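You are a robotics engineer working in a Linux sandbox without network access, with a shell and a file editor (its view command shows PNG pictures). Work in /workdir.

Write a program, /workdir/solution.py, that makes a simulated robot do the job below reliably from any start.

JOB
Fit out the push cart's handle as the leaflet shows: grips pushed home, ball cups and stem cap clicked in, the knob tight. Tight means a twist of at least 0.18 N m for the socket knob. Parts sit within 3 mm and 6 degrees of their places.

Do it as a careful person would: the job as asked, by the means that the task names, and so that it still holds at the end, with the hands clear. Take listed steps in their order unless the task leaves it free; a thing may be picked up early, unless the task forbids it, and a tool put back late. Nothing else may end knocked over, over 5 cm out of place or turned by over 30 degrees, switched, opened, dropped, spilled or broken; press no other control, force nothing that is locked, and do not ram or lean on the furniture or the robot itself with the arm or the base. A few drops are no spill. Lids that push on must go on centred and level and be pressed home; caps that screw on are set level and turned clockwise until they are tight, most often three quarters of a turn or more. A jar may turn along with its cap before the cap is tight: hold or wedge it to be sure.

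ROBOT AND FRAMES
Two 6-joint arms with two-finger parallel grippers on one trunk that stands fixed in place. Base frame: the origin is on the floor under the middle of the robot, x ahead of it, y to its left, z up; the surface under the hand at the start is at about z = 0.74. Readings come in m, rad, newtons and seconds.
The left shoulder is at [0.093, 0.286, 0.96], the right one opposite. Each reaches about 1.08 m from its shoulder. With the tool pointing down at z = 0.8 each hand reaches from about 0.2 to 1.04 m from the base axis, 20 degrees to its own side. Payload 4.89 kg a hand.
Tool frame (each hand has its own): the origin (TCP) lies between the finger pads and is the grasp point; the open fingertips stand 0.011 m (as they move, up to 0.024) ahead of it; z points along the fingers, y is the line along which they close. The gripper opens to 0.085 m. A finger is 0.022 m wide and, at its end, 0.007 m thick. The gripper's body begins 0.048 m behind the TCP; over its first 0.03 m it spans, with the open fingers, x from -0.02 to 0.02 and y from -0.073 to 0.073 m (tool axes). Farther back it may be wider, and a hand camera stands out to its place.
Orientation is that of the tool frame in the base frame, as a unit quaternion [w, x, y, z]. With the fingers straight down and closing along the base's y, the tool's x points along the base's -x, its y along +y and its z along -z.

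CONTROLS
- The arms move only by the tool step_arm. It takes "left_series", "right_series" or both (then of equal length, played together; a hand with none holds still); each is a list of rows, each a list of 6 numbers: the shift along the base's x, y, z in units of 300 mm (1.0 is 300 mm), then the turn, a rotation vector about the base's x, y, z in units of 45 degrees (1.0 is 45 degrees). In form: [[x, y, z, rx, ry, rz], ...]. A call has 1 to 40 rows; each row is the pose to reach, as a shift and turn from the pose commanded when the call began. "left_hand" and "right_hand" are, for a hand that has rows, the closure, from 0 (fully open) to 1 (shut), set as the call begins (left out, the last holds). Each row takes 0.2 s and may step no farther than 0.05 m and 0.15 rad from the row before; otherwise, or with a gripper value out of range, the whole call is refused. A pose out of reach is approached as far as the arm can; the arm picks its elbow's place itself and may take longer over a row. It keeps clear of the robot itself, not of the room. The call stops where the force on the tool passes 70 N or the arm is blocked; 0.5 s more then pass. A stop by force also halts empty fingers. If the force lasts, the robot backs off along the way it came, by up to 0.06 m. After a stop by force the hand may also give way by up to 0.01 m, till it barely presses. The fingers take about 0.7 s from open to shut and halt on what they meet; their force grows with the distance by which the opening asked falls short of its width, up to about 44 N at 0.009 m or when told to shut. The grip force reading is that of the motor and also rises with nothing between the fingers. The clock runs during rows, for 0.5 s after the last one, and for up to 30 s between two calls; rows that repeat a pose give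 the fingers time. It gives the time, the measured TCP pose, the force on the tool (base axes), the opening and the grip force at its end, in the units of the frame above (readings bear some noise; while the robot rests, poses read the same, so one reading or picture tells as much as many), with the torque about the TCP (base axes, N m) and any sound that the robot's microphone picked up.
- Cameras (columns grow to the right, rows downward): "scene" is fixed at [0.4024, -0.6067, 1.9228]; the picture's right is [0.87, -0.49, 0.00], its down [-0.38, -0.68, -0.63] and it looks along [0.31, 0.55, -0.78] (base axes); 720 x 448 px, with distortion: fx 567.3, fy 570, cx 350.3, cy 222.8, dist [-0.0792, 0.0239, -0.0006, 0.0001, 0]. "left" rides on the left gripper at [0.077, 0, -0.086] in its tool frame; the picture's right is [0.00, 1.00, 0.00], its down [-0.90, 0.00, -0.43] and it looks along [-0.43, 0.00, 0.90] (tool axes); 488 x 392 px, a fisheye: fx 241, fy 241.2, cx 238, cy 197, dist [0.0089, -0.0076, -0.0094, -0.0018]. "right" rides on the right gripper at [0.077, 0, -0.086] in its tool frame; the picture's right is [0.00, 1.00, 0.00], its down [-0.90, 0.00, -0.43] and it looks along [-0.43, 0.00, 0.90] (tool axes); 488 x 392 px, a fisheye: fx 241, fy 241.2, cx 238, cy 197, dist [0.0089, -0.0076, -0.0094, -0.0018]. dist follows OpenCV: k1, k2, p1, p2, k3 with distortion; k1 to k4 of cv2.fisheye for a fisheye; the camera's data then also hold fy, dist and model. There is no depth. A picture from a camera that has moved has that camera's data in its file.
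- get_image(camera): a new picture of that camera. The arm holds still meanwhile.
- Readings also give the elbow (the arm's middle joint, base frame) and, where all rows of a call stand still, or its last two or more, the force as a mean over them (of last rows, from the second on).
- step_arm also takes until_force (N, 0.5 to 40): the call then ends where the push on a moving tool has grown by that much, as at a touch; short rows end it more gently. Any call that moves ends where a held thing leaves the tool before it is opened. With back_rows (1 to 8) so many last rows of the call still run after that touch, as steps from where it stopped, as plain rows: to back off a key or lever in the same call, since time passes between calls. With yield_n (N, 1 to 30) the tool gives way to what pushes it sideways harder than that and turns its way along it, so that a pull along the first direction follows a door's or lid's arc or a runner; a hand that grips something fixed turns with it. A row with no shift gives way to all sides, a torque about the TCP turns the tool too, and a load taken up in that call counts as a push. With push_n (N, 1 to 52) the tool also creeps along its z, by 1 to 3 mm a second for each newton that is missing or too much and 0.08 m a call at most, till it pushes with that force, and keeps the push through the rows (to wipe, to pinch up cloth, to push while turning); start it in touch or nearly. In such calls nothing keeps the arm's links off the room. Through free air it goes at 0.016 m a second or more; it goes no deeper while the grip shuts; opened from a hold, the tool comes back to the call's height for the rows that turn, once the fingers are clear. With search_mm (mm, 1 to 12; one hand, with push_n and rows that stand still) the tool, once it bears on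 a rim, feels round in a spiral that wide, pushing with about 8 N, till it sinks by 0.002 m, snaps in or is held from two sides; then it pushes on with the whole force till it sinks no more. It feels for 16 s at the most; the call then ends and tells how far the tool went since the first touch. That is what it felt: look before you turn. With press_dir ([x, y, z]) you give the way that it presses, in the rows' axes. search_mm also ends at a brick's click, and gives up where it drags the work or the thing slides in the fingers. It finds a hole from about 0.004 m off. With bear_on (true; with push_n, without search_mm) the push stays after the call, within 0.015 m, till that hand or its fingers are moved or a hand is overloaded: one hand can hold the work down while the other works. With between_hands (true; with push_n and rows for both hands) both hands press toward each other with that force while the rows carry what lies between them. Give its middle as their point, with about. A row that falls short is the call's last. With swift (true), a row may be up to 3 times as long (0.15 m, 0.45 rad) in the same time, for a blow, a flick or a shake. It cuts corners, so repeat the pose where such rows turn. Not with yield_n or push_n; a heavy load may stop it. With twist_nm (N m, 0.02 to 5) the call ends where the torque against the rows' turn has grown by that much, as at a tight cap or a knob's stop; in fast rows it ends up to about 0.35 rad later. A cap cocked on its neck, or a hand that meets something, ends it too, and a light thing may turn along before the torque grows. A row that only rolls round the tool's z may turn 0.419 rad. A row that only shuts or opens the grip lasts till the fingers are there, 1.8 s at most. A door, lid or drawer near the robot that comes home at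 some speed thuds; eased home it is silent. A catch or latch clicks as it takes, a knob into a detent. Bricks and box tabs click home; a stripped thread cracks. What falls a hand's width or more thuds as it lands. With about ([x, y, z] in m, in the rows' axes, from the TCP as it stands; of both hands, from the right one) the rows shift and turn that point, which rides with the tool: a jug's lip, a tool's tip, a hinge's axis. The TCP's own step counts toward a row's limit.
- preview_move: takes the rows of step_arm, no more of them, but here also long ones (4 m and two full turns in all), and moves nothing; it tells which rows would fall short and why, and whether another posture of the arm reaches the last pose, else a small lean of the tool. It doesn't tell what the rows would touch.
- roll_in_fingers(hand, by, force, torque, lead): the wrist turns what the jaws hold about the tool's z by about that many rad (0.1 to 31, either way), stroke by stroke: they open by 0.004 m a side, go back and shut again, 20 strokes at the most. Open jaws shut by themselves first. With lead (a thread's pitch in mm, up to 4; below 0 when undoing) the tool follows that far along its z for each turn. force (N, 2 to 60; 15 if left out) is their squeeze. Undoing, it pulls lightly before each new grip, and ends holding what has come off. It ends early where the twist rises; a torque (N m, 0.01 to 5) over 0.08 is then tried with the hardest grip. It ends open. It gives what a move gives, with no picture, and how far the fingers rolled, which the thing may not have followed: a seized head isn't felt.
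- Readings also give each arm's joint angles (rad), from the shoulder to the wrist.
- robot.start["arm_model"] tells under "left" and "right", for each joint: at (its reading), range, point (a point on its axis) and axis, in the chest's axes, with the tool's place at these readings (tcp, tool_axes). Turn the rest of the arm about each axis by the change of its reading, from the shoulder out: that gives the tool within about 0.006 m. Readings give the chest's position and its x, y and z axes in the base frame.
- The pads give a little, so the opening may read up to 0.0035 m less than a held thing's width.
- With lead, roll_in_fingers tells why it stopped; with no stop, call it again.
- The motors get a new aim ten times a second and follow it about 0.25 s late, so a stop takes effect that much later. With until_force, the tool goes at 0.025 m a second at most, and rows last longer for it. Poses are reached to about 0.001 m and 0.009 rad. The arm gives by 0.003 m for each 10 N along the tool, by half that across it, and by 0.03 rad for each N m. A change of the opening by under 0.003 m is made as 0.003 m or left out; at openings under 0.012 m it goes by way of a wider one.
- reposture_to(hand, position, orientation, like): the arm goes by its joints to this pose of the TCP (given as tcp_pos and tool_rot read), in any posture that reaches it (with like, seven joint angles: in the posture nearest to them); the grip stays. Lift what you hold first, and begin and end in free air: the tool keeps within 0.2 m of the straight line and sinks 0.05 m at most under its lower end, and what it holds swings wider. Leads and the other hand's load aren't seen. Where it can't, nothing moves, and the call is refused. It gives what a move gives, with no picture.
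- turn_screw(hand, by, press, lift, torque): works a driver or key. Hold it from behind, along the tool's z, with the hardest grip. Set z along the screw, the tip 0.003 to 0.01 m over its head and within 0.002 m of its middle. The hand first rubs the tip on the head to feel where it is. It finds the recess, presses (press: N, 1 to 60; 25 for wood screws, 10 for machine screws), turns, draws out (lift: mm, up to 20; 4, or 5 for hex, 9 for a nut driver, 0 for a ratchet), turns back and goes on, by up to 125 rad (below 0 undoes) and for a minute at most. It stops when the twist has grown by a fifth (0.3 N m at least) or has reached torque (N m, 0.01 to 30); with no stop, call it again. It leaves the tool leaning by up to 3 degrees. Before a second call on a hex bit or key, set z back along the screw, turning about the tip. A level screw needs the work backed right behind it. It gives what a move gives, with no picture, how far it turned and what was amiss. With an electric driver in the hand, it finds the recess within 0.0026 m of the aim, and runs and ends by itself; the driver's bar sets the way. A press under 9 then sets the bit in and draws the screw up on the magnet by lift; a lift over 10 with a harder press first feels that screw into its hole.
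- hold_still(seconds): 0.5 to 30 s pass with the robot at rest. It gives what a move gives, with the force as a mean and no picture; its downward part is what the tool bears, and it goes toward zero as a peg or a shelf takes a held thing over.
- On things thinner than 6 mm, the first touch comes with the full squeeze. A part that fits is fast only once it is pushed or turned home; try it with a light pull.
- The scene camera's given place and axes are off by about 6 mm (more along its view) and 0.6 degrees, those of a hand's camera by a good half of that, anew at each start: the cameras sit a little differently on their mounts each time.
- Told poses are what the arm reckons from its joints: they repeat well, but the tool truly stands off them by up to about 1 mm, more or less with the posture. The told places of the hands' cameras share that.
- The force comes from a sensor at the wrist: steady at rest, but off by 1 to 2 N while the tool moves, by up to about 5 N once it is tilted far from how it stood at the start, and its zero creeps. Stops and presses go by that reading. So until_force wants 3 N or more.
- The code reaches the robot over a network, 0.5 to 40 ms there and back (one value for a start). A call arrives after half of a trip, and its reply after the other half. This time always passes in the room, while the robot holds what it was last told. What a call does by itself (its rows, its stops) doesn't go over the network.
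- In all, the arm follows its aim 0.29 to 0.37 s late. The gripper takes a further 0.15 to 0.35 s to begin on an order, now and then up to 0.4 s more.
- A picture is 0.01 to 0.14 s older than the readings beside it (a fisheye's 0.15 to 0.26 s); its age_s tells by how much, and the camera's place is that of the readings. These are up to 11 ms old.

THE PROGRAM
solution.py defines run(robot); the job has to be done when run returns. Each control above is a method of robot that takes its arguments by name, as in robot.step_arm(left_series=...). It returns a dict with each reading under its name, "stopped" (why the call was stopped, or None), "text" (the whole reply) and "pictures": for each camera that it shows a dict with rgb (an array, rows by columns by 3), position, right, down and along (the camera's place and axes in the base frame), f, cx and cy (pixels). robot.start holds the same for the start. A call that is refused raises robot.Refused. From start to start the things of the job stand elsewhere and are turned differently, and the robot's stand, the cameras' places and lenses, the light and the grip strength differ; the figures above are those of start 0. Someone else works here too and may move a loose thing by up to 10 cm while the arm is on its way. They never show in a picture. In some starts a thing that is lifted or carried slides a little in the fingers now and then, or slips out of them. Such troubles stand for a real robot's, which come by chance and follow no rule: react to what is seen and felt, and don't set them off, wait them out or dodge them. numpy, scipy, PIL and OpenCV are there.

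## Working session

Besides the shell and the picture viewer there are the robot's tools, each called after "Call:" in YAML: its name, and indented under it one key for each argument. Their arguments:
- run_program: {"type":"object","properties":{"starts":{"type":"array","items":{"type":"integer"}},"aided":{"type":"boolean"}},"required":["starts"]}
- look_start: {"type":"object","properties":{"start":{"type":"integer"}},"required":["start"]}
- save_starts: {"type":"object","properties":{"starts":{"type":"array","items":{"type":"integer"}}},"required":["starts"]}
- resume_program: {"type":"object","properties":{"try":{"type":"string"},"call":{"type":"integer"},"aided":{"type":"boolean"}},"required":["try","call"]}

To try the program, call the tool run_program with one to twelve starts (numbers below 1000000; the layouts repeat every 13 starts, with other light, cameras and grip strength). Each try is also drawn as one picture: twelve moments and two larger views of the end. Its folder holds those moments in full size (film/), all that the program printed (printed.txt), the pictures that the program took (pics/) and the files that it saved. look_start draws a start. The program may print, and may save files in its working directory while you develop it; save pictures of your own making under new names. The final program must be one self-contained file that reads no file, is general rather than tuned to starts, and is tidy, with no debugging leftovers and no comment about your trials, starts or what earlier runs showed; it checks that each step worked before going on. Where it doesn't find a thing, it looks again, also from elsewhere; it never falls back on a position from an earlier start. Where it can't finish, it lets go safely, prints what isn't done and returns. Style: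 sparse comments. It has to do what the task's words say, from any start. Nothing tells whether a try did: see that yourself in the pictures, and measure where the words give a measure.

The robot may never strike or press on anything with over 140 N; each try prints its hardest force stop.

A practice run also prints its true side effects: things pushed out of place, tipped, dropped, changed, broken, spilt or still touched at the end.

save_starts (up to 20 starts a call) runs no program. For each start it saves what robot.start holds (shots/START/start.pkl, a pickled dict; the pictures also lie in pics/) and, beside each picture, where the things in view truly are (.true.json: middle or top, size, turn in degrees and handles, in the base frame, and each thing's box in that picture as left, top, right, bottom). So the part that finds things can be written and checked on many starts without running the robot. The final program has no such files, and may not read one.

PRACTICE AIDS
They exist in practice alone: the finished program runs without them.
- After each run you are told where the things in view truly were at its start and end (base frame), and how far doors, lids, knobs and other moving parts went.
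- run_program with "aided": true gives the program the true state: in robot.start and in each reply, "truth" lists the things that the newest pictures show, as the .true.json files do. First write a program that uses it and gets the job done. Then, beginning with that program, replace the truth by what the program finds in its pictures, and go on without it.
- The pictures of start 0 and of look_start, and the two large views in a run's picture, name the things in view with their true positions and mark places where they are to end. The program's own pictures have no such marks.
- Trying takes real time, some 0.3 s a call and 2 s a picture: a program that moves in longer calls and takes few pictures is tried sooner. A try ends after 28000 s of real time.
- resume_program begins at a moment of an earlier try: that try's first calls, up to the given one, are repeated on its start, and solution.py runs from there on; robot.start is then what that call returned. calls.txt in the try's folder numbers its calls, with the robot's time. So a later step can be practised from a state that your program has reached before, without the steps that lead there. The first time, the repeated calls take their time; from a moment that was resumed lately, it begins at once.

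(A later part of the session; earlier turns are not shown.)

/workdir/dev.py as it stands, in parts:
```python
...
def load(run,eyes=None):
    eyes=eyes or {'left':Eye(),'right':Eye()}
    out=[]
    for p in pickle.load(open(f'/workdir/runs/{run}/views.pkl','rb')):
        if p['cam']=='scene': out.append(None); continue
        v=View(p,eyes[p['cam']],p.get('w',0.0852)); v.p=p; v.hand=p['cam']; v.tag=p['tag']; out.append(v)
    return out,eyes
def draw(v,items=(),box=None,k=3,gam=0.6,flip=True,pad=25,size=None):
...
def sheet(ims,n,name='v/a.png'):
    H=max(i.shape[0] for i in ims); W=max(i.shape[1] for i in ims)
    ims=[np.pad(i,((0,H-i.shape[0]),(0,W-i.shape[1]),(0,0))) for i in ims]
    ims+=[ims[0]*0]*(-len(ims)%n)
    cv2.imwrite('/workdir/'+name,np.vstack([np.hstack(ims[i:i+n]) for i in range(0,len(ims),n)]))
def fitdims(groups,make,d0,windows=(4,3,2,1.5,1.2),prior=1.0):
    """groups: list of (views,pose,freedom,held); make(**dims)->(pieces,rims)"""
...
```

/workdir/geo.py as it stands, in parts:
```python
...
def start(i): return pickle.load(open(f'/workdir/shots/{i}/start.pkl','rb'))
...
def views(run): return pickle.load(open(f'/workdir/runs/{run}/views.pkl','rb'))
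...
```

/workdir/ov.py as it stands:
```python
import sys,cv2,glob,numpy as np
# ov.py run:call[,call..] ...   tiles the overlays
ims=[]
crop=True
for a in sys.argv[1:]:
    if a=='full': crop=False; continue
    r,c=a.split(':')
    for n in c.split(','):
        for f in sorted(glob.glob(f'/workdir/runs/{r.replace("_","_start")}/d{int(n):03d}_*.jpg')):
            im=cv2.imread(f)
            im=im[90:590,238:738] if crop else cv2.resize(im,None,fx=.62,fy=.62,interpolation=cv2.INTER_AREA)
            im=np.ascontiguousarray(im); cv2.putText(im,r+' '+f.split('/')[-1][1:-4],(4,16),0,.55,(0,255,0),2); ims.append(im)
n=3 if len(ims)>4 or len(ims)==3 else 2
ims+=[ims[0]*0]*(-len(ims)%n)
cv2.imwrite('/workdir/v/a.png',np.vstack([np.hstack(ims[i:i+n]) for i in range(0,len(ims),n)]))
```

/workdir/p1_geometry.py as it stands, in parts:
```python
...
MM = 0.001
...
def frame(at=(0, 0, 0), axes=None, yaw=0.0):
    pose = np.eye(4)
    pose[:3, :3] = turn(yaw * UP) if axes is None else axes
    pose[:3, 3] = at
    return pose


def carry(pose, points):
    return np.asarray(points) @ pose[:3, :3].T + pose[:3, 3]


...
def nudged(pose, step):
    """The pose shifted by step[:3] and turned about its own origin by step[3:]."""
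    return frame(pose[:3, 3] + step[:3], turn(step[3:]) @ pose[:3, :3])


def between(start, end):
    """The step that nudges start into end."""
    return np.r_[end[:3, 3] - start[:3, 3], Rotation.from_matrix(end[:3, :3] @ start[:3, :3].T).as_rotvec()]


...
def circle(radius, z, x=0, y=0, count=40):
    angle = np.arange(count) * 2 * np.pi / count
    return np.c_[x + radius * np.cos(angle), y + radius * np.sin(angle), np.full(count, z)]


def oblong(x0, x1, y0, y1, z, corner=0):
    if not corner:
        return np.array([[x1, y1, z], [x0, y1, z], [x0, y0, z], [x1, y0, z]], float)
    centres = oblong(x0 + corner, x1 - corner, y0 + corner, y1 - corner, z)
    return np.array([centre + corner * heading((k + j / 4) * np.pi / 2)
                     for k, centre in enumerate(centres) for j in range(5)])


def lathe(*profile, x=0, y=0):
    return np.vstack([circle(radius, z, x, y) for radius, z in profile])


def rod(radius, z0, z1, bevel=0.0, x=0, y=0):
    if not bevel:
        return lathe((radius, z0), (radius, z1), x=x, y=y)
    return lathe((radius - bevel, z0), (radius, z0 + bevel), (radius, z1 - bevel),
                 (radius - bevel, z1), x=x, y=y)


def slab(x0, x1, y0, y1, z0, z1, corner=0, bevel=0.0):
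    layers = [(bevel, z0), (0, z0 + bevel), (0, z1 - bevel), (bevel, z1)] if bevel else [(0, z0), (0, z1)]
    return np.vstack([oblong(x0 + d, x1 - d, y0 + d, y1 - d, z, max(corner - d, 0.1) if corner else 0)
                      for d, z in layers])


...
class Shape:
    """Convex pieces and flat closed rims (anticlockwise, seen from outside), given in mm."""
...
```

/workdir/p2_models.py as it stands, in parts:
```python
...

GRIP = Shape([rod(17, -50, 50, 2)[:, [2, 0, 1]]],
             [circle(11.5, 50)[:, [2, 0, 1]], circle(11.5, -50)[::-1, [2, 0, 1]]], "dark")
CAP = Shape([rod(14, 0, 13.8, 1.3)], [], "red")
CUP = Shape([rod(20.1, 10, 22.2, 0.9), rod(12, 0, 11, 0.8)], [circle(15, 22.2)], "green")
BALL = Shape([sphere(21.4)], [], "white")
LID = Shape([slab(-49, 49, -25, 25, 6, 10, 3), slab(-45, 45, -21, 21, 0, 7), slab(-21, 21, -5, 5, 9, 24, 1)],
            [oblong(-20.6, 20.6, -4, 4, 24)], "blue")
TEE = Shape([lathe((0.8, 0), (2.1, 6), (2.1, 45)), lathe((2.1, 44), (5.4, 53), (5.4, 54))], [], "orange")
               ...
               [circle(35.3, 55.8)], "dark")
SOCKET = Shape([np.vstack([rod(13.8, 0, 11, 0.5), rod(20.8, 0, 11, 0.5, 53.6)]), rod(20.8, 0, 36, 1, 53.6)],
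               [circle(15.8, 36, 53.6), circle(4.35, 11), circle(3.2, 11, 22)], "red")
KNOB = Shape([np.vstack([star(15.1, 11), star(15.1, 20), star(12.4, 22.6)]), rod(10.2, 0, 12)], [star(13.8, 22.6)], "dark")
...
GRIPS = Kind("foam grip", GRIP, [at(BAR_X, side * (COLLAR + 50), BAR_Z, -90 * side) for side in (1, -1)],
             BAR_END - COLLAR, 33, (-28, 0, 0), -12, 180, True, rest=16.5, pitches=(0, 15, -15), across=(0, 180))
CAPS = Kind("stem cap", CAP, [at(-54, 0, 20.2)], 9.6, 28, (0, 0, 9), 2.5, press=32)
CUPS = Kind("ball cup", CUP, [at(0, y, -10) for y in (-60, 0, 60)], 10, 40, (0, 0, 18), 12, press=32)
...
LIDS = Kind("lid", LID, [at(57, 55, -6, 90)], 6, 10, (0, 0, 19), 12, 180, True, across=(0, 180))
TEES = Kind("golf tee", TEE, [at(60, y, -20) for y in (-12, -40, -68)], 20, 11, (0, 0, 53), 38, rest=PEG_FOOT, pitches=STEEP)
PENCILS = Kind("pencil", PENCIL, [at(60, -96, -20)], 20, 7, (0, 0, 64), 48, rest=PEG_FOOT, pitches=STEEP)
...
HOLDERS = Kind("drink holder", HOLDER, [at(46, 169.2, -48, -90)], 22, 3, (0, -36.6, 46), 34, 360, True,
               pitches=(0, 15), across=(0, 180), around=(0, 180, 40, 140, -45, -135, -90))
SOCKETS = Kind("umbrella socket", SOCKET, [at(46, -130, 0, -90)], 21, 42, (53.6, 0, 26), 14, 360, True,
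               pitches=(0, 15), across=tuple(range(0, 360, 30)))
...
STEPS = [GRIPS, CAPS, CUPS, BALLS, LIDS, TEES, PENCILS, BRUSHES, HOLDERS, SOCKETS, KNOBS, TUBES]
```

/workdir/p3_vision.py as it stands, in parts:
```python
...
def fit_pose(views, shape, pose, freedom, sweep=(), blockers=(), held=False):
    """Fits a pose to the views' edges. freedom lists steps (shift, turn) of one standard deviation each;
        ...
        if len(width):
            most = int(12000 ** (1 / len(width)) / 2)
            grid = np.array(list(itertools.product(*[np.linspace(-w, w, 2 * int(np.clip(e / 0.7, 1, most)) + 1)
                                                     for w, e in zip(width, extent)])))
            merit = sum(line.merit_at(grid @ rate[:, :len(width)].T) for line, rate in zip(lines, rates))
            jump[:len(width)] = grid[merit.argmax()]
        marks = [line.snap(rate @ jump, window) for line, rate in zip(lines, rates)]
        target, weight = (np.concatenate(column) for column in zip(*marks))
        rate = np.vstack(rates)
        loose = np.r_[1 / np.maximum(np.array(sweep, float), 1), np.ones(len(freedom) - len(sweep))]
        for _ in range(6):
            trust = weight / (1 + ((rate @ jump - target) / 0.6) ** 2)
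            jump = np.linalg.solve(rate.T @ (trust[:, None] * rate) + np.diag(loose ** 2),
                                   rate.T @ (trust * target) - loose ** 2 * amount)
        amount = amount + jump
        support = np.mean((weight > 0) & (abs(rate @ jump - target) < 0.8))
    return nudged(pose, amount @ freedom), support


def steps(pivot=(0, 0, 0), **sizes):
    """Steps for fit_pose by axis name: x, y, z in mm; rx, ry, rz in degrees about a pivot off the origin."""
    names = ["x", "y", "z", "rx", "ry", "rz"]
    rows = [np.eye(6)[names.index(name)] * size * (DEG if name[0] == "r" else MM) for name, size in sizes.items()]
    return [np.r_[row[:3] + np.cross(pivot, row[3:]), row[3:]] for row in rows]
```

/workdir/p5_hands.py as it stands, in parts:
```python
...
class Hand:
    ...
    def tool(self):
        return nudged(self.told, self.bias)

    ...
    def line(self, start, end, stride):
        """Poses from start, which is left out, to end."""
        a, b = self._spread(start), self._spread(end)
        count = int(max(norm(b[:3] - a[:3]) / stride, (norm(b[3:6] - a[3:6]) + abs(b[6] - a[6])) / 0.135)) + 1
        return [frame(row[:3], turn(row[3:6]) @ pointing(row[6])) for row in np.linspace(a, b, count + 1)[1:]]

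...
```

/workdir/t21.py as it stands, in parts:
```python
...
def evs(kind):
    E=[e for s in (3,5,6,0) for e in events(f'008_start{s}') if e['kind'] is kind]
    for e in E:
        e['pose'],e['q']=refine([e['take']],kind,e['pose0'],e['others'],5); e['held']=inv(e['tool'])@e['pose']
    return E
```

View /workdir/v/a.png

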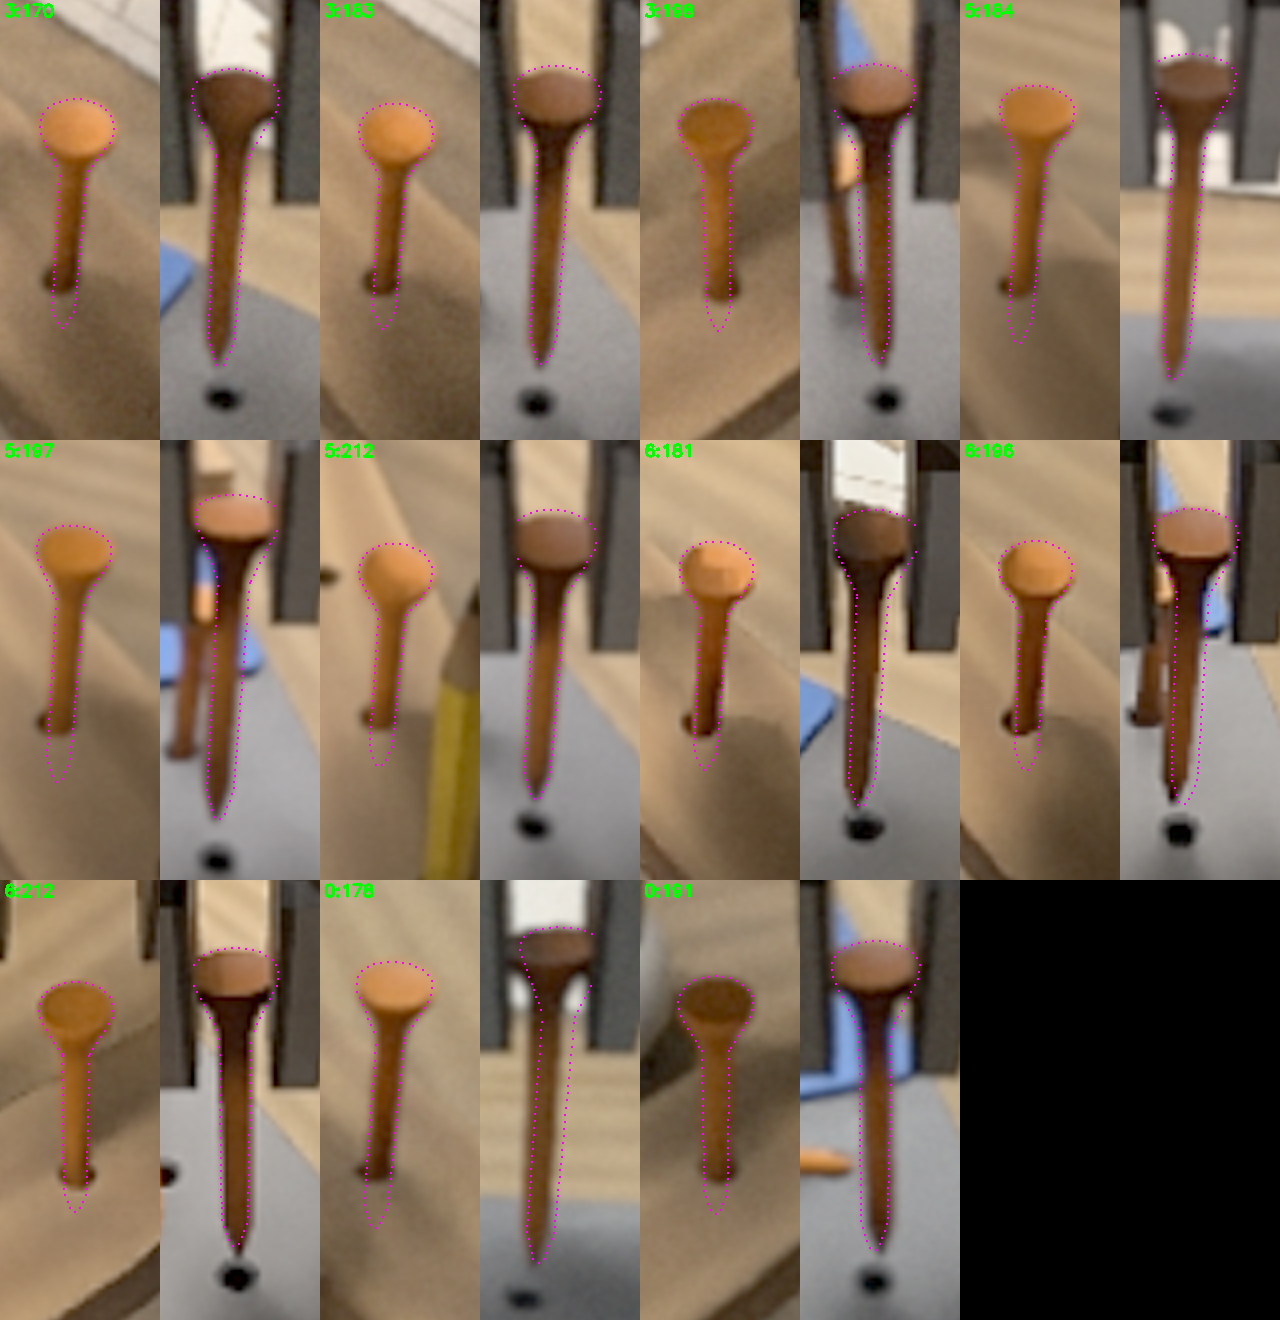

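```bash
cd /workdir && cat > t23.py <<'E'
exec(open('t21.py').read())
def centre(e,kind):
    h=e['held'].copy(); p=carry(h,np.array(kind.hold)*MM)
    if kind is not HOLDERS: h[1,3]-=p[1]
    return h
def groups(kind,skip=()):
    G=[]
    for e in evs(kind):
        if (e['run'][-1],e['n']) in skip: continue
        G.append(([e['aim']],centre(e,kind),steps(x=.15,y=.15,z=.08),True))
        G.append(([e['take']],e['pose'],steps(x=.3,y=.3),False))
    return G[:12]
which=sys.argv[1:]
if 'cap' in which:
  fitdims(groups(CAPS),lambda r,h,b:([rod(r,0,h,b)],[]),dict(r=14,h=13.8,b=1.3),windows=(2,1.5,1.2))
  fitdims(groups(CUPS),lambda r,h,b,z,ri:([rod(r,z,h,b),rod(12,0,11,.8)],[circle(ri,h)]),dict(r=20.1,h=22.2,b=.9,z=10,ri=15),windows=(2,1.5,1.2))
if 'lid' in which:
  S,P=fitdims(groups(LIDS,[('5','170')]),lambda a,b,z0,z1,l,w,h:([slab(-a,a,-b,b,z0,z1,3),slab(-45,45,-21,21,0,7),slab(-l,l,-w,w,9,h,1)],[oblong(-l+.4,l-.4,-w+1,w-1,h)]),dict(a=49,b=25,z0=6,z1=10,l=21,w=5,h=24),windows=(3,2,1.5,1.2))
  G=groups(LIDS,[('5','170')]); ims=[draw(g[0][0],[(S,g[0][0].tool@p if g[3] else p)],k=3,size=(160,200)) for g,p in zip(G,P)]; sheet(ims,3)
if 'socket' in which:
  fitdims(groups(SOCKETS,[('0','256')]),lambda r0,r1,t,L,h,b,ri,a,c,d:([np.vstack([rod(r0,0,t,.5),rod(r1,0,t,.5,L)]),rod(r1,0,h,b,L)],[circle(ri,h,L),circle(a,t),circle(c,t,d)]),dict(r0=13.8,r1=20.8,t=11,L=53.6,h=36,b=1,ri=15.8,a=4.35,c=3.2,d=22),windows=(3,2,1.5,1.2))
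  fitdims(groups(PENCILS),lambda r,z,h:([rod(r,0,z),lathe((r,z-.5),(.5,h))],[]),dict(r=3.2,z=74,h=88),windows=(2,1.5,1.2))
E
python3 t23.py cap socket & python3 t23.py lid; wait
```

```text
{'a': 48.62, 'b': 25.09, 'z0': 5.66, 'z1': 10.38, 'l': 20.32, 'w': 4.97, 'h': 22.29} med 0.22
{'r': 13.67, 'h': 13.81, 'b': 0.68} med 0.15
{'r': 19.88, 'h': 22.83, 'b': 1.09, 'z': 9.24, 'ri': 14.88} med 0.15
{'r0': 14.23, 'r1': 20.71, 't': 11.21, 'L': 54.0, 'h': 35.07, 'b': -0.07, 'ri': 15.37, 'a': 4.4, 'c': 3.32, 'd': 21.88} med 0.2
{'r': 3.15, 'z': 74.27, 'h': 87.92} med 0.22
```

View /workdir/v/a.png

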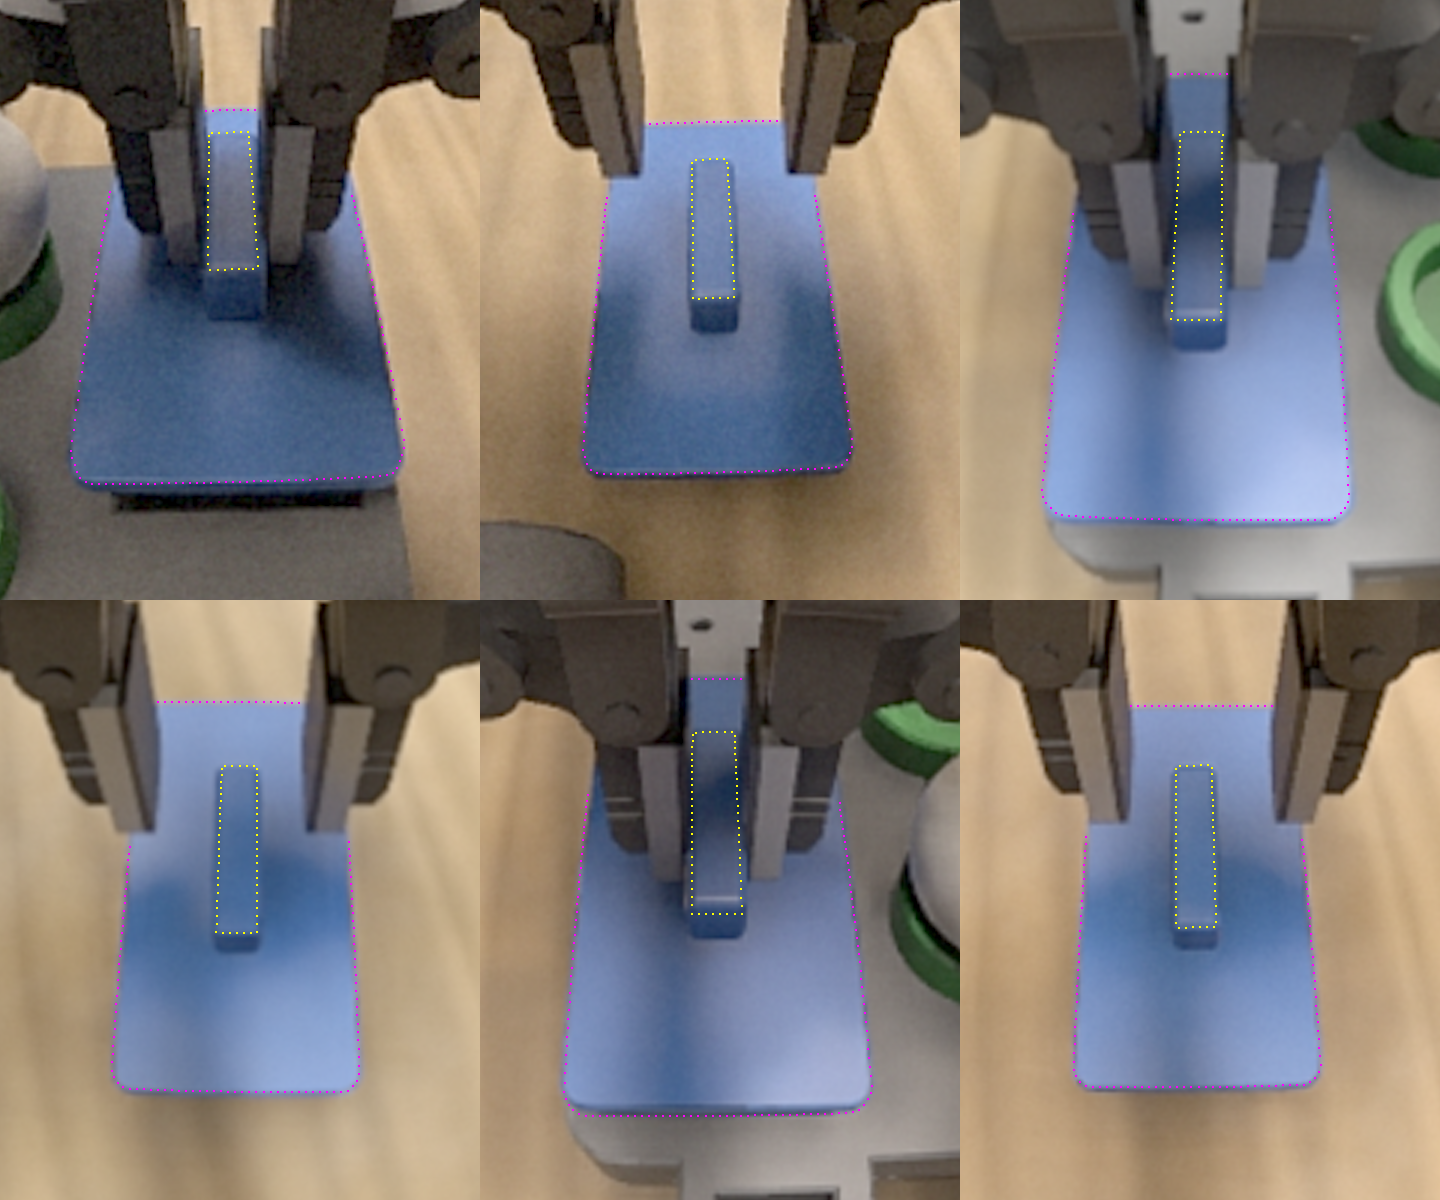

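```bash
cd /workdir && python3 - <<'E'
s=open('p2_models.py').read()
s=s.replace('CAP = Shape([rod(14, 0, 13.8, 1.3)], [], "red")','CAP = Shape([rod(13.9, 0, 13.9, 1)], [circle(13.3, 13.8)], "red")')
s=s.replace('CUP = Shape([rod(20.1, 10, 22.2, 0.9), rod(12, 0, 11, 0.8)], [circle(15, 22.2)], "green")','CUP = Shape([rod(20, 9.8, 22.4, 1), rod(12, 0, 11, 0.8)], [circle(15, 22.4)], "green")')
s=s.replace('''LID = Shape([slab(-49, 49, -25, 25, 6, 10, 3), slab(-45, 45, -21, 21, 0, 7), slab(-21, 21, -5, 5, 9, 24, 1)],
            [oblong(-20.6, 20.6, -4, 4, 24)], "blue")''','''LID = Shape([slab(-49, 49, -25, 25, 6.3, 10, 3), slab(-45, 45, -21, 21, 0, 7), slab(-20, 20, -5, 5, 9, 24, 1)],
            [oblong(-49, 49, -25, 25, 10, 3), oblong(-19.8, 19.8, -4.7, 4.7, 23.8)], "blue")''')
s=s.replace('''SOCKET = Shape([np.vstack([rod(13.8, 0, 11, 0.5), rod(20.8, 0, 11, 0.5, 53.6)]), rod(20.8, 0, 36, 1, 53.6)],
               [circle(15.8, 36, 53.6), circle(4.35, 11), circle(3.2, 11, 22)], "red")''','''SOCKET = Shape([np.vstack([rod(14, 0, 11.8, 0.6), rod(21, 0, 11.8, 0.6, 54)]), rod(21, 0, 36, 1, 54)],
               [circle(15.6, 35.7, 54), circle(4.4, 11.8), circle(3.3, 11.8, 22)], "red")''')
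s=s.replace('''GRIP = Shape([rod(17, -50, 50, 2)[:, [2, 0, 1]]],
             [circle(11.5, 50)[:, [2, 0, 1]], circle(11.5, -50)[::-1, [2, 0, 1]]], "dark")
''','''def sleeve(squash=1.0):
    size = np.array([1, squash, 1])
    return Shape([rod(16.7, -50, 50, 1.7)[:, [2, 0, 1]] * size],
                 [circle(11.5, 50)[:, [2, 0, 1]] * size, circle(11.5, -50)[::-1, [2, 0, 1]] * size], "dark")


GRIP = sleeve()
''')
open('p2_models.py','w').write(s)
s=open('p3_vision.py').read()
s=s.replace('''        rate = np.vstack(rates)
        loose = np.r_[1 / np.maximum(np.array(sweep, float), 1), np.ones(len(freedom) - len(sweep))]
        for _ in range(6):
            trust = weight / (1 + ((rate @ jump - target) / 0.6) ** 2)
            jump = np.linalg.solve(rate.T @ (trust[:, None] * rate) + np.diag(loose ** 2),
                                   rate.T @ (trust * target) - loose ** 2 * amount)
        amount = amount + jump
''','''        # One more unknown: blur makes a whole outline look a little too wide or too narrow.
        rate = np.c_[np.vstack(rates), 0.3 * np.concatenate([line.outer for line in lines])]
        jump = np.r_[jump, 0]
        loose = np.r_[1 / np.maximum(np.array(sweep, float), 1), np.ones(len(jump) - len(sweep))]
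        for _ in range(6):
            trust = weight / (1 + ((rate @ jump - target) / 0.6) ** 2)
            jump = np.linalg.solve(rate.T @ (trust[:, None] * rate) + np.diag(loose ** 2),
                                   rate.T @ (trust * target) - loose ** 2 * np.r_[amount, 0])
        amount = amount + jump[:-1]
''')
open('p3_vision.py','w').write(s)
E
cat > t24.py <<'E'
exec(open('t21.py').read())
def hyp(view,kind,shape,held,others):
    pivot=held[:3,:3]@np.array(kind.hold)*MM
    r={}
    r[0]=fit_pose([view],shape,held,steps(pivot,y=.5,x=.25,z=.12,ry=.8 if kind is TEES else .1,rx=.5 if kind is TEES else .15,**({'rz':.3} if kind.period else {})),(2,),others,held=True)
    r[1]=fit_pose([view],shape,held,steps(pivot,x=1,z=1,y=.5,ry=.3,rx=.3,**({'rz':.3} if kind.period else {})),(14,14),others,held=True)
    r[2]=fit_pose([view],shape,held,steps(pivot,x=1,z=1,ry=1.5,y=.5,rx=.3,**({'rz':.3} if kind.period else {})),(10,10,8),others,held=True)
    return r
rng=np.random.default_rng(0)
for kind in STEPS:
    if sys.argv[1:] and not any(a in kind.name for a in sys.argv[1:]): continue
    print('##',kind.name)
    for e in evs(kind)[:11 if kind is TEES else 5]:
        h=e['held'].copy(); hold=np.array(kind.hold)*MM
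        if kind is GRIPS and carry(h,hold)[0]**2>.02**2: h=h@frame(yaw=np.pi)
        if kind is not HOLDERS: h[1,3]-=carry(h,hold)[1]
        shape=sleeve(e['aim'].opening/.033) if kind is GRIPS else kind.shape
        others=[o for o in e['others']]
        r=hyp(e['aim'],kind,shape,h,others)
        d=np.r_[rng.uniform(-8,8)*MM,0,rng.uniform(-8,8)*MM,0,0,0]
        r2=hyp(e['aim'],kind,shape,nudged(h,d),others)
        f=lambda p:' '.join('%5.1f'%x for x in between(h,p[0])[[0,1,2,4]]*[1e3,1e3,1e3,57.3])+' (%.2f)'%p[1]
        g=lambda p:' '.join('%5.1f'%x for x in between(h,p[0])[[0,2,4]]*[1e3,1e3,57.3])+' (%.2f)'%p[1]
        print(e['run'][-1],e['n'].rjust(3),f(r[0]),'|',g(r[1]),'|',g(r[2]),'|| syn',np.round(d[[0,2]]*1e3),'(%.2f)'%r2[0][1],g(r2[1]))
E
python3 t24.py grip cap cup ball lid > v/o1.txt & python3 t24.py tee pencil brush holder socket knob tube > v/o2.txt; wait; cat v/o1.txt v/o2.txt
```

```text
## foam grip
3  32  -0.3   0.1  -0.1  -0.0 (0.73) |   0.7  -2.1   0.1 (0.78) |   1.6  -3.4   1.9 (0.80) || syn [ 2. -4.] (0.81)   0.8  -2.2   0.1 (0.78)
3  46  -0.3   0.4  -0.1  -0.0 (0.79) |  -0.3  -0.4   0.1 (0.80) |   0.4  -1.5   1.1 (0.78) || syn [-7. -8.] (0.55)  -0.2  -0.5   0.2 (0.77)
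5  32  -0.1   0.3  -0.0  -0.0 (0.83) |   0.6  -1.2  -0.0 (0.85) |   3.3  -2.8   1.9 (0.81) || syn [5. 7.] (0.36)   0.6  -1.2  -0.0 (0.85)
6  33   0.0   0.0  -0.1   0.0 (0.92) |   0.2  -0.7   0.1 (0.93) |   0.1  -1.0   0.8 (0.93) || syn [2. 4.] (0.38)   0.2  -0.7   0.1 (0.92)
6  49   0.0   0.5  -0.0  -0.0 (0.78) |   0.1  -2.9  -0.0 (0.85) |   1.8  -2.2  -1.1 (0.87) || syn [1. 7.] (0.47)  17.6   2.0  -0.0 (0.83)
## stem cap
3  60  -0.1  -0.2  -0.0  -0.0 (0.77) |   0.1  -0.3  -0.1 (0.78) |  -0.6   0.1  -3.9 (0.84) || syn [ 5. -8.] (0.31)   0.2  -0.4  -0.1 (0.78)
5  64  -0.1   0.2  -0.0  -0.0 (0.75) |   0.1  -0.3  -0.0 (0.76) |  -0.5   0.0  -3.6 (0.82) || syn [ 6. -7.] (0.53)   0.2  -0.4  -0.0 (0.77)
6  64   0.2   0.0   0.0   0.0 (0.69) |  -0.6   1.2  -0.0 (0.73) |  -0.3   1.1   2.7 (0.87) || syn [ 4. -5.] (0.39)  -0.5   1.2  -0.0 (0.73)
0  59  -0.2  -0.0  -0.0   0.0 (0.78) |  -0.8   0.7   0.1 (0.82) |  -0.2   0.2   1.5 (0.86) || syn [6. 1.] (0.51)  -0.8   0.7   0.1 (0.82)
## ball cup
3  77   0.2  -0.1   0.0   0.0 (0.88) |   0.1   0.3   0.1 (0.90) |   0.8  -0.3   1.0 (0.90) || syn [-3. -1.] (0.47)   0.1   0.2   0.1 (0.90)
3  94  -0.2  -0.1  -0.0   0.0 (0.91) |  -0.1  -0.2   0.1 (0.92) |   0.7  -0.8   1.0 (0.93) || syn [-8. -6.] (0.39)  -0.1  -0.2   0.1 (0.92)
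3 109  -0.0  -0.1  -0.0   0.0 (0.97) |  -0.1   0.1   0.1 (0.97) |   0.3  -0.3   0.7 (0.97) || syn [3. 2.] (0.52)  -0.1   0.1   0.1 (0.97)
5  81  -0.7   0.3  -0.1   0.0 (0.81) |  -0.8  -0.1   0.1 (0.90) |  -0.2  -0.7   0.9 (0.89) || syn [ 2. -2.] (0.57)  -0.8  -0.1   0.1 (0.90)
5  98  -0.9   0.3  -0.1  -0.0 (0.94) |  -0.8  -0.4   0.1 (0.95) |  -0.5  -0.7   0.5 (0.95) || syn [8. 8.] (0.45)  -0.8  -0.4   0.1 (0.95)
## golf ball
3 127   0.1  -0.1   0.0   0.0 (0.87) |   0.8  -0.9   0.0 (0.88) |   0.8  -0.9  -2.4 (0.88) || syn [3. 2.] (0.35)   0.8  -0.9   0.0 (0.88)
3 143  -0.5  -0.1  -0.1   0.0 (0.93) |  -0.2  -0.7   0.0 (0.94) |  -0.2  -0.7   0.4 (0.94) || syn [ 3. -2.] (0.52)  -0.1  -0.7   0.0 (0.94)
5 131   0.0  -0.6  -0.0   0.0 (0.36) |  -0.2 -10.9   0.0 (0.98) |  -0.2 -10.9  -4.4 (0.97) || syn [-6.  4.] (0.41)  -0.2 -10.8   0.0 (0.98)
5 146  -0.2   0.2  -0.0  -0.0 (0.92) |  -0.3  -0.1  -0.0 (0.90) |  -0.3  -0.1  -2.3 (0.90) || syn [ 0. -3.] (0.47)  -0.3  -0.1  -0.0 (0.90)
5 156   0.1   0.3   0.0  -0.0 (0.94) |   0.3  -0.4  -0.0 (0.97) |   0.3  -0.4  -2.1 (0.97) || syn [-0.  6.] (0.32)   0.3  -0.3  -0.0 (0.97)
## lid
3 153   0.1  -0.2  -0.0  -0.0 (0.82) |   0.0  -0.8  -0.5 (0.80) |  -0.5  -0.6  -1.4 (0.86) || syn [ 7. -2.] (0.65)   0.2  -0.5  -0.1 (0.83)
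5 170   0.2  -0.5   0.0  -0.0 (0.46) |   0.1   4.1  -0.3 (0.81) |  -0.1   4.1  -0.7 (0.81) || syn [ 1. -3.] (0.52)   0.1   4.0  -0.3 (0.82)
6 164   0.3   0.2   0.0   0.0 (0.76) |   0.5   0.5   0.1 (0.81) |   0.6   0.5   0.3 (0.81) || syn [ 2. -3.] (0.44)   0.5   0.5   0.1 (0.81)
0 164  -0.1   0.2  -0.0  -0.0 (0.76) |   0.0  -0.4  -0.2 (0.76) |  -0.1  -0.4  -0.4 (0.77) || syn [-2.  6.] (0.50)  -0.1  -0.3  -0.2 (0.78)
## golf tee
3 170  -0.2   0.7   0.0  -0.1 (0.92) |  -2.6   3.0   0.0 (0.97) |  -3.5   4.1  -0.1 (0.92) || syn [ 2. -4.] (0.79)  -2.3   2.6   0.0 (0.97)
3 183   0.3   0.4  -0.0   0.2 (0.88) |  -0.7   1.6   0.0 (0.91) |  -0.9   3.4   2.1 (0.97) || syn [-7. -8.] (0.53)  -1.3  -8.3   0.0 (0.63)
3 198   0.1  -0.3  -0.1   0.2 (0.78) |  -2.3   2.6  -0.0 (0.74) |   0.2   0.1   0.6 (0.75) || syn [5. 7.] (0.56)  -4.9  16.8  -0.0 (0.75)
5 184   0.2   0.8  -0.0   0.0 (0.92) |  -1.7   2.8  -0.0 (0.92) |  -7.5   5.7  -6.9 (0.84) || syn [2. 4.] (0.78)  -1.8   2.9  -0.0 (0.92)
5 197  -0.0   0.3  -0.0   0.0 (0.79) |  -1.5   1.7   0.0 (0.83) |  -1.1   3.0   3.6 (0.83) || syn [1. 7.] (0.65)  -3.4   4.0   0.0 (0.82)
5 212   0.0   0.4   0.0   0.0 (0.81) |  -2.7   4.0   0.0 (0.91) |  -2.2   4.7   1.5 (0.93) || syn [ 5. -8.] (0.80)  -1.4   2.5   0.0 (0.92)
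6 181  -0.1   0.4  -0.0  -0.1 (0.91) |   0.0  -0.5   0.0 (0.92) |  -0.4   0.7   1.1 (0.92) || syn [ 6. -7.] (0.71)   0.2  -0.7   0.0 (0.92)
6 196  -0.3   1.3   0.0  -0.2 (0.89) |  -7.0 -11.7   0.0 (0.58) |  -9.5  -6.3  -5.8 (0.63) || syn [ 4. -5.] (0.85)  -3.7 -11.5  -0.0 (0.59)
6 212   0.5  -0.3  -0.1   0.4 (0.86) |   1.8  -1.9   0.0 (0.86) |   1.1   0.3   2.0 (0.88) || syn [6. 1.] (0.57)  -0.7  10.8  -0.0 (0.65)
0 178  -0.0  -0.5  -0.0   0.0 (0.88) |   1.0   6.3   0.0 (0.77) |   8.2  -5.7  14.5 (0.94) || syn [-3. -1.] (0.75)   1.0   6.2   0.0 (0.79)
0 191   0.0  -0.7  -0.1   0.1 (0.91) |  -3.1   3.3   0.0 (0.77) |  -2.1   2.4   0.4 (0.83) || syn [-8. -6.] (0.54)  -0.4 -15.5   0.0 (0.60)
## pencil
3 212   0.0   0.2  -0.0   0.0 (0.83) |  -2.5   1.9  -0.0 (0.87) |  -1.6  -0.6  -2.1 (0.89) || syn [3. 2.] (0.74)  -2.2   1.4  -0.0 (0.89)
5 227  -0.0   0.3   0.0  -0.0 (0.84) |  -4.0   5.3  -0.0 (0.90) |  -3.7   4.0  -1.0 (0.84) || syn [ 2. -2.] (0.81)  -4.0   5.2  -0.0 (0.89)
6 225  -0.0   0.2   0.0  -0.0 (0.92) |  -0.3  -3.9  -0.0 (0.80) |   1.4  -8.3   3.3 (0.85) || syn [8. 8.] (0.69)  -2.4   3.0  -0.0 (0.90)
0 209   0.0  -0.1   0.0  -0.0 (0.63) |  -4.6   4.9  -0.0 (0.71) |  -3.6   3.1  -1.2 (0.69) || syn [3. 2.] (0.59)  -5.1   5.3  -0.0 (0.65)
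## brush
3 227  -0.2   0.0  -0.0   0.0 (0.71) |  -0.5   0.2   0.0 (0.77) |   1.2  -0.2   1.4 (0.77) || syn [ 3. -2.] (0.56)  -0.4   0.1   0.0 (0.77)
5 240  -0.1   0.5  -0.0  -0.0 (0.71) |  -2.5   2.1   0.0 (0.74) |  -2.5   1.9  -1.0 (0.75) || syn [-6.  4.] (0.58)  -2.5   2.1   0.0 (0.77)
6 239  -0.0   0.0  -0.0  -0.0 (0.62) |  -1.5   0.2  -0.1 (0.77) |  -1.5  -0.1  -0.4 (0.78) || syn [ 0. -3.] (0.61)  -1.5   0.2  -0.1 (0.77)
0 225  -0.1   0.0  -0.1   0.0 (0.71) |   1.0  -1.2   0.1 (0.77) |   1.0  -0.8   0.6 (0.75) || syn [-0.  6.] (0.62)   1.0  -1.2   0.1 (0.75)
## drink holder
3 243  -0.2   0.8   0.0   0.0 (0.90) |  -0.3   0.2   0.1 (0.89) |  -0.2   0.2   0.2 (0.89) || syn [ 7. -2.] (0.40)  -0.3   0.4   0.2 (0.86)
5 256   0.1   1.0   0.1   0.1 (0.88) |  -0.2   1.0   0.1 (0.86) |  -0.1   1.0   0.2 (0.85) || syn [ 1. -3.] (0.61)  -0.2   1.0   0.1 (0.86)
6 255  -0.3   0.4  -0.0  -0.0 (0.88) |  -0.5   0.1  -0.2 (0.88) |  -0.6   0.1  -0.3 (0.89) || syn [ 2. -3.] (0.41)  -0.5   0.1  -0.2 (0.89)
0 241   0.1   1.2   0.2   0.1 (0.86) |  -0.2   1.1   0.2 (0.92) |  -0.1   1.0   0.3 (0.91) || syn [-2.  6.] (0.42)  -0.2   1.1   0.2 (0.92)
## umbrella socket
3 259  -0.1   0.8   0.0  -0.0 (0.91) |  -0.1   0.1  -0.1 (0.90) |  -0.1   0.1  -0.2 (0.90) || syn [-4.  2.] (0.30)  -0.1   0.1  -0.1 (0.91)
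5 272   0.0   1.0   0.1  -0.0 (0.84) |  -0.3   0.5  -0.1 (0.89) |  -0.2   0.4  -0.3 (0.84) || syn [-7.  5.] (0.33)  -0.4   0.7  -0.0 (0.94)
6 273   0.0   0.9   0.1  -0.0 (0.80) |  -0.1   0.2  -0.3 (0.80) |  -0.3   0.4  -0.8 (0.83) || syn [ 5. -4.] (0.43)   0.3  -0.3  -0.2 (0.68)
0 256   0.3   0.5   0.1   0.0 (0.61) |   0.6  -0.0  -0.0 (0.57) |   1.8   9.3   9.3 (0.78) || syn [ 6. -7.] (0.36)   0.7  -0.1  -0.0 (0.56)
## knob
0 269  -0.0   0.4   0.0   0.0 (0.66) |  -0.3   0.4   0.0 (0.66) |   0.0   0.3   0.9 (0.65) || syn [-3. -6.] (0.35)  -0.3   0.5   0.0 (0.66)
## umbrella tube
```

```bash
cd /workdir && python3 - <<'E'
import pickle
for p in pickle.load(open('runs/008_start5/views.pkl','rb'))[8:18]:
    print(p['tag'],p['cam'],[(t['centre'],t['yaw']) for t in p['truth'] if 'grip' in t['name']], len(p['truth']))
E
grep -n "ball" runs/008_start3/printed.txt | grep sighted; python3 ov.py 008_3:119,121,131,133 008_6:139,152
```

```text
15 right [([0.79, 0.268, 0.756], -81.0), ([0.663, 0.036, 0.756], -119.0)] 16
16 left [([0.79, 0.268, 0.756], -81.0), ([0.663, 0.036, 0.756], -119.0)] 16
18 right [([0.79, 0.268, 0.756], -81.0), ([0.663, 0.036, 0.756], -119.0)] 16
19 left [([0.79, 0.268, 0.756], -81.0), ([0.663, 0.036, 0.756], -119.0)] 16
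21 right [([0.79, 0.268, 0.756], -81.0), ([0.663, 0.036, 0.756], -119.0)] 16
23 right [([0.79, 0.268, 0.756], -81.0), ([0.663, 0.036, 0.756], -119.0)] 16
26 left [([0.79, 0.268, 0.756], -81.0), ([0.663, 0.036, 0.756], -119.0)] 16
32 left [([0.752, 0.309, 0.792], -90.0), ([0.663, 0.036, 0.756], -119.0)] 16
41 right [([0.754, 0.292, 0.772], -90.0), ([0.664, 0.126, 0.757], -117.0)] 16
43 right [([0.754, 0.292, 0.772], -90.0), ([0.664, 0.126, 0.757], -117.0)] 16
128:   > sighted ball cup [ 0.94 -0.01  0.01  0.    0.    0.  ] 0.99
159:   > sighted ball cup [ 0.83  0.38 -0.02  0.    0.    0.  ] 0.96
187:   > sighted ball cup [ 0.38 -0.49 -0.03  0.    0.    0.  ] 0.87
219:   > sighted golf ball [ 1.1  -0.16  0.06  0.    0.    0.  ] 0.34
225:   > sighted golf ball [ 0.68 -1.06  0.05  0.    0.    0.  ] 0.37
241:   > sighted golf ball [ 0.87 -0.91  0.06  0.    0.    0.  ] 0.35
247:   > sighted golf ball [ 0.8  -0.86  0.06  0.    0.    0.  ] 0.35
253:   > sighted golf ball [ 1.04 -0.7   0.07  0.    0.    0.  ] 0.31
260:   > sighted golf ball [ 0.65 -0.72  0.05  0.    0.    0.  ] 0.53
```

View /workdir/v/a.png

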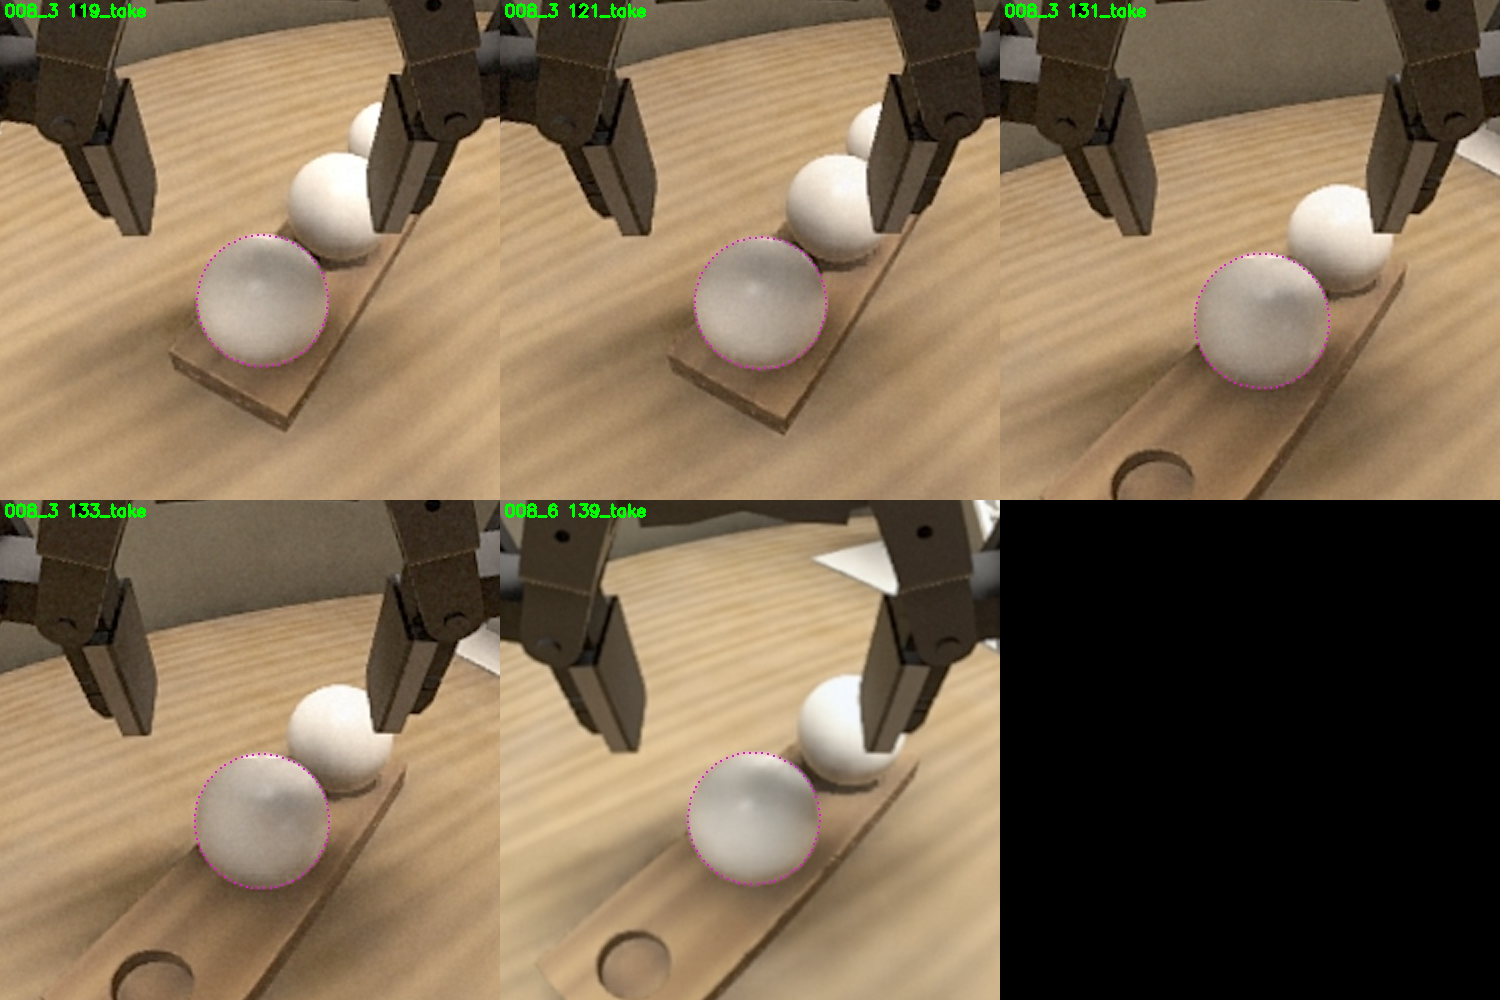

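```bash
cd /workdir && grep -A14 "===== drink" runs/008_start5/printed.txt | grep -E "grasp miss|left_hand" | cut -c1-170; grep -E "grasp miss" runs/008_start[0356]/printed.txt | awk '{print $NF}' | sort | uniq -c | tr '\n' ';'; python3 - <<'E'
import pickle
d=pickle.load(open('/workdir/shots/0/start.pkl','rb')); print(d.keys())
E
```

```text
249 step l 8 {'left_hand': 0.78} t 410.6 [0.6877, 0.4837, 0.8319] F [-1.0, 0.2, 0.1] M [-0.03, -0.15, 0.01] w 0.0186 0.2
253 step l 1 {'left_hand': 1.0} t 414.9 [0.6873, 0.484, 0.7983] F [-0.5, -0.4, -0.1] M [0.09, -0.09, 0.0] w 0.0046 27.8
   > grasp miss [ 0.38 -0.07  0.05  2.51  2.42 -3.79] 0.0046
      1 0.0043;      1 0.0044;      1 0.0045;      1 0.0046;      1 0.0068;      3 0.0072;      3 0.0099;      1 0.01;      1 0.0101;      2 0.0103;      5 0.0108;      3 0.0109;      1 0.0171;      1 0.0175;      2 0.0176;      1 0.0275;      1 0.028;      2 0.0281;      3 0.03;      3 0.0304;      1 0.0305;      1 0.0308;      1 0.0316;      2 0.0355;      1 0.0356;      1 0.0357;      1 0.0387;      2 0.0388;      1 0.0391;      3 0.0396;      1 0.0397;      1 0.0399;      2 0.04;      1 0.0401;      1 0.0419;      2 0.042;      1 0.0422;      5 0.0424;      2 0.0425;      3 0.0426;dict_keys(['stopped', 'text', 'time_s', 'left_tcp_pos', 'left_tool_rot', 'left_ft_force', 'left_wrist_torque', 'left_gripper_width', 'left_finger_force', 'left_joint angles', 'left_elbow', 'right_tcp_pos', 'right_tool_rot', 'right_ft_force', 'right_wrist_torque', 'right_gripper_width', 'right_finger_force', 'right_joint angles', 'right_elbow', 'chest position', 'chest axes', 'pictures', 'arm_model'])
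```

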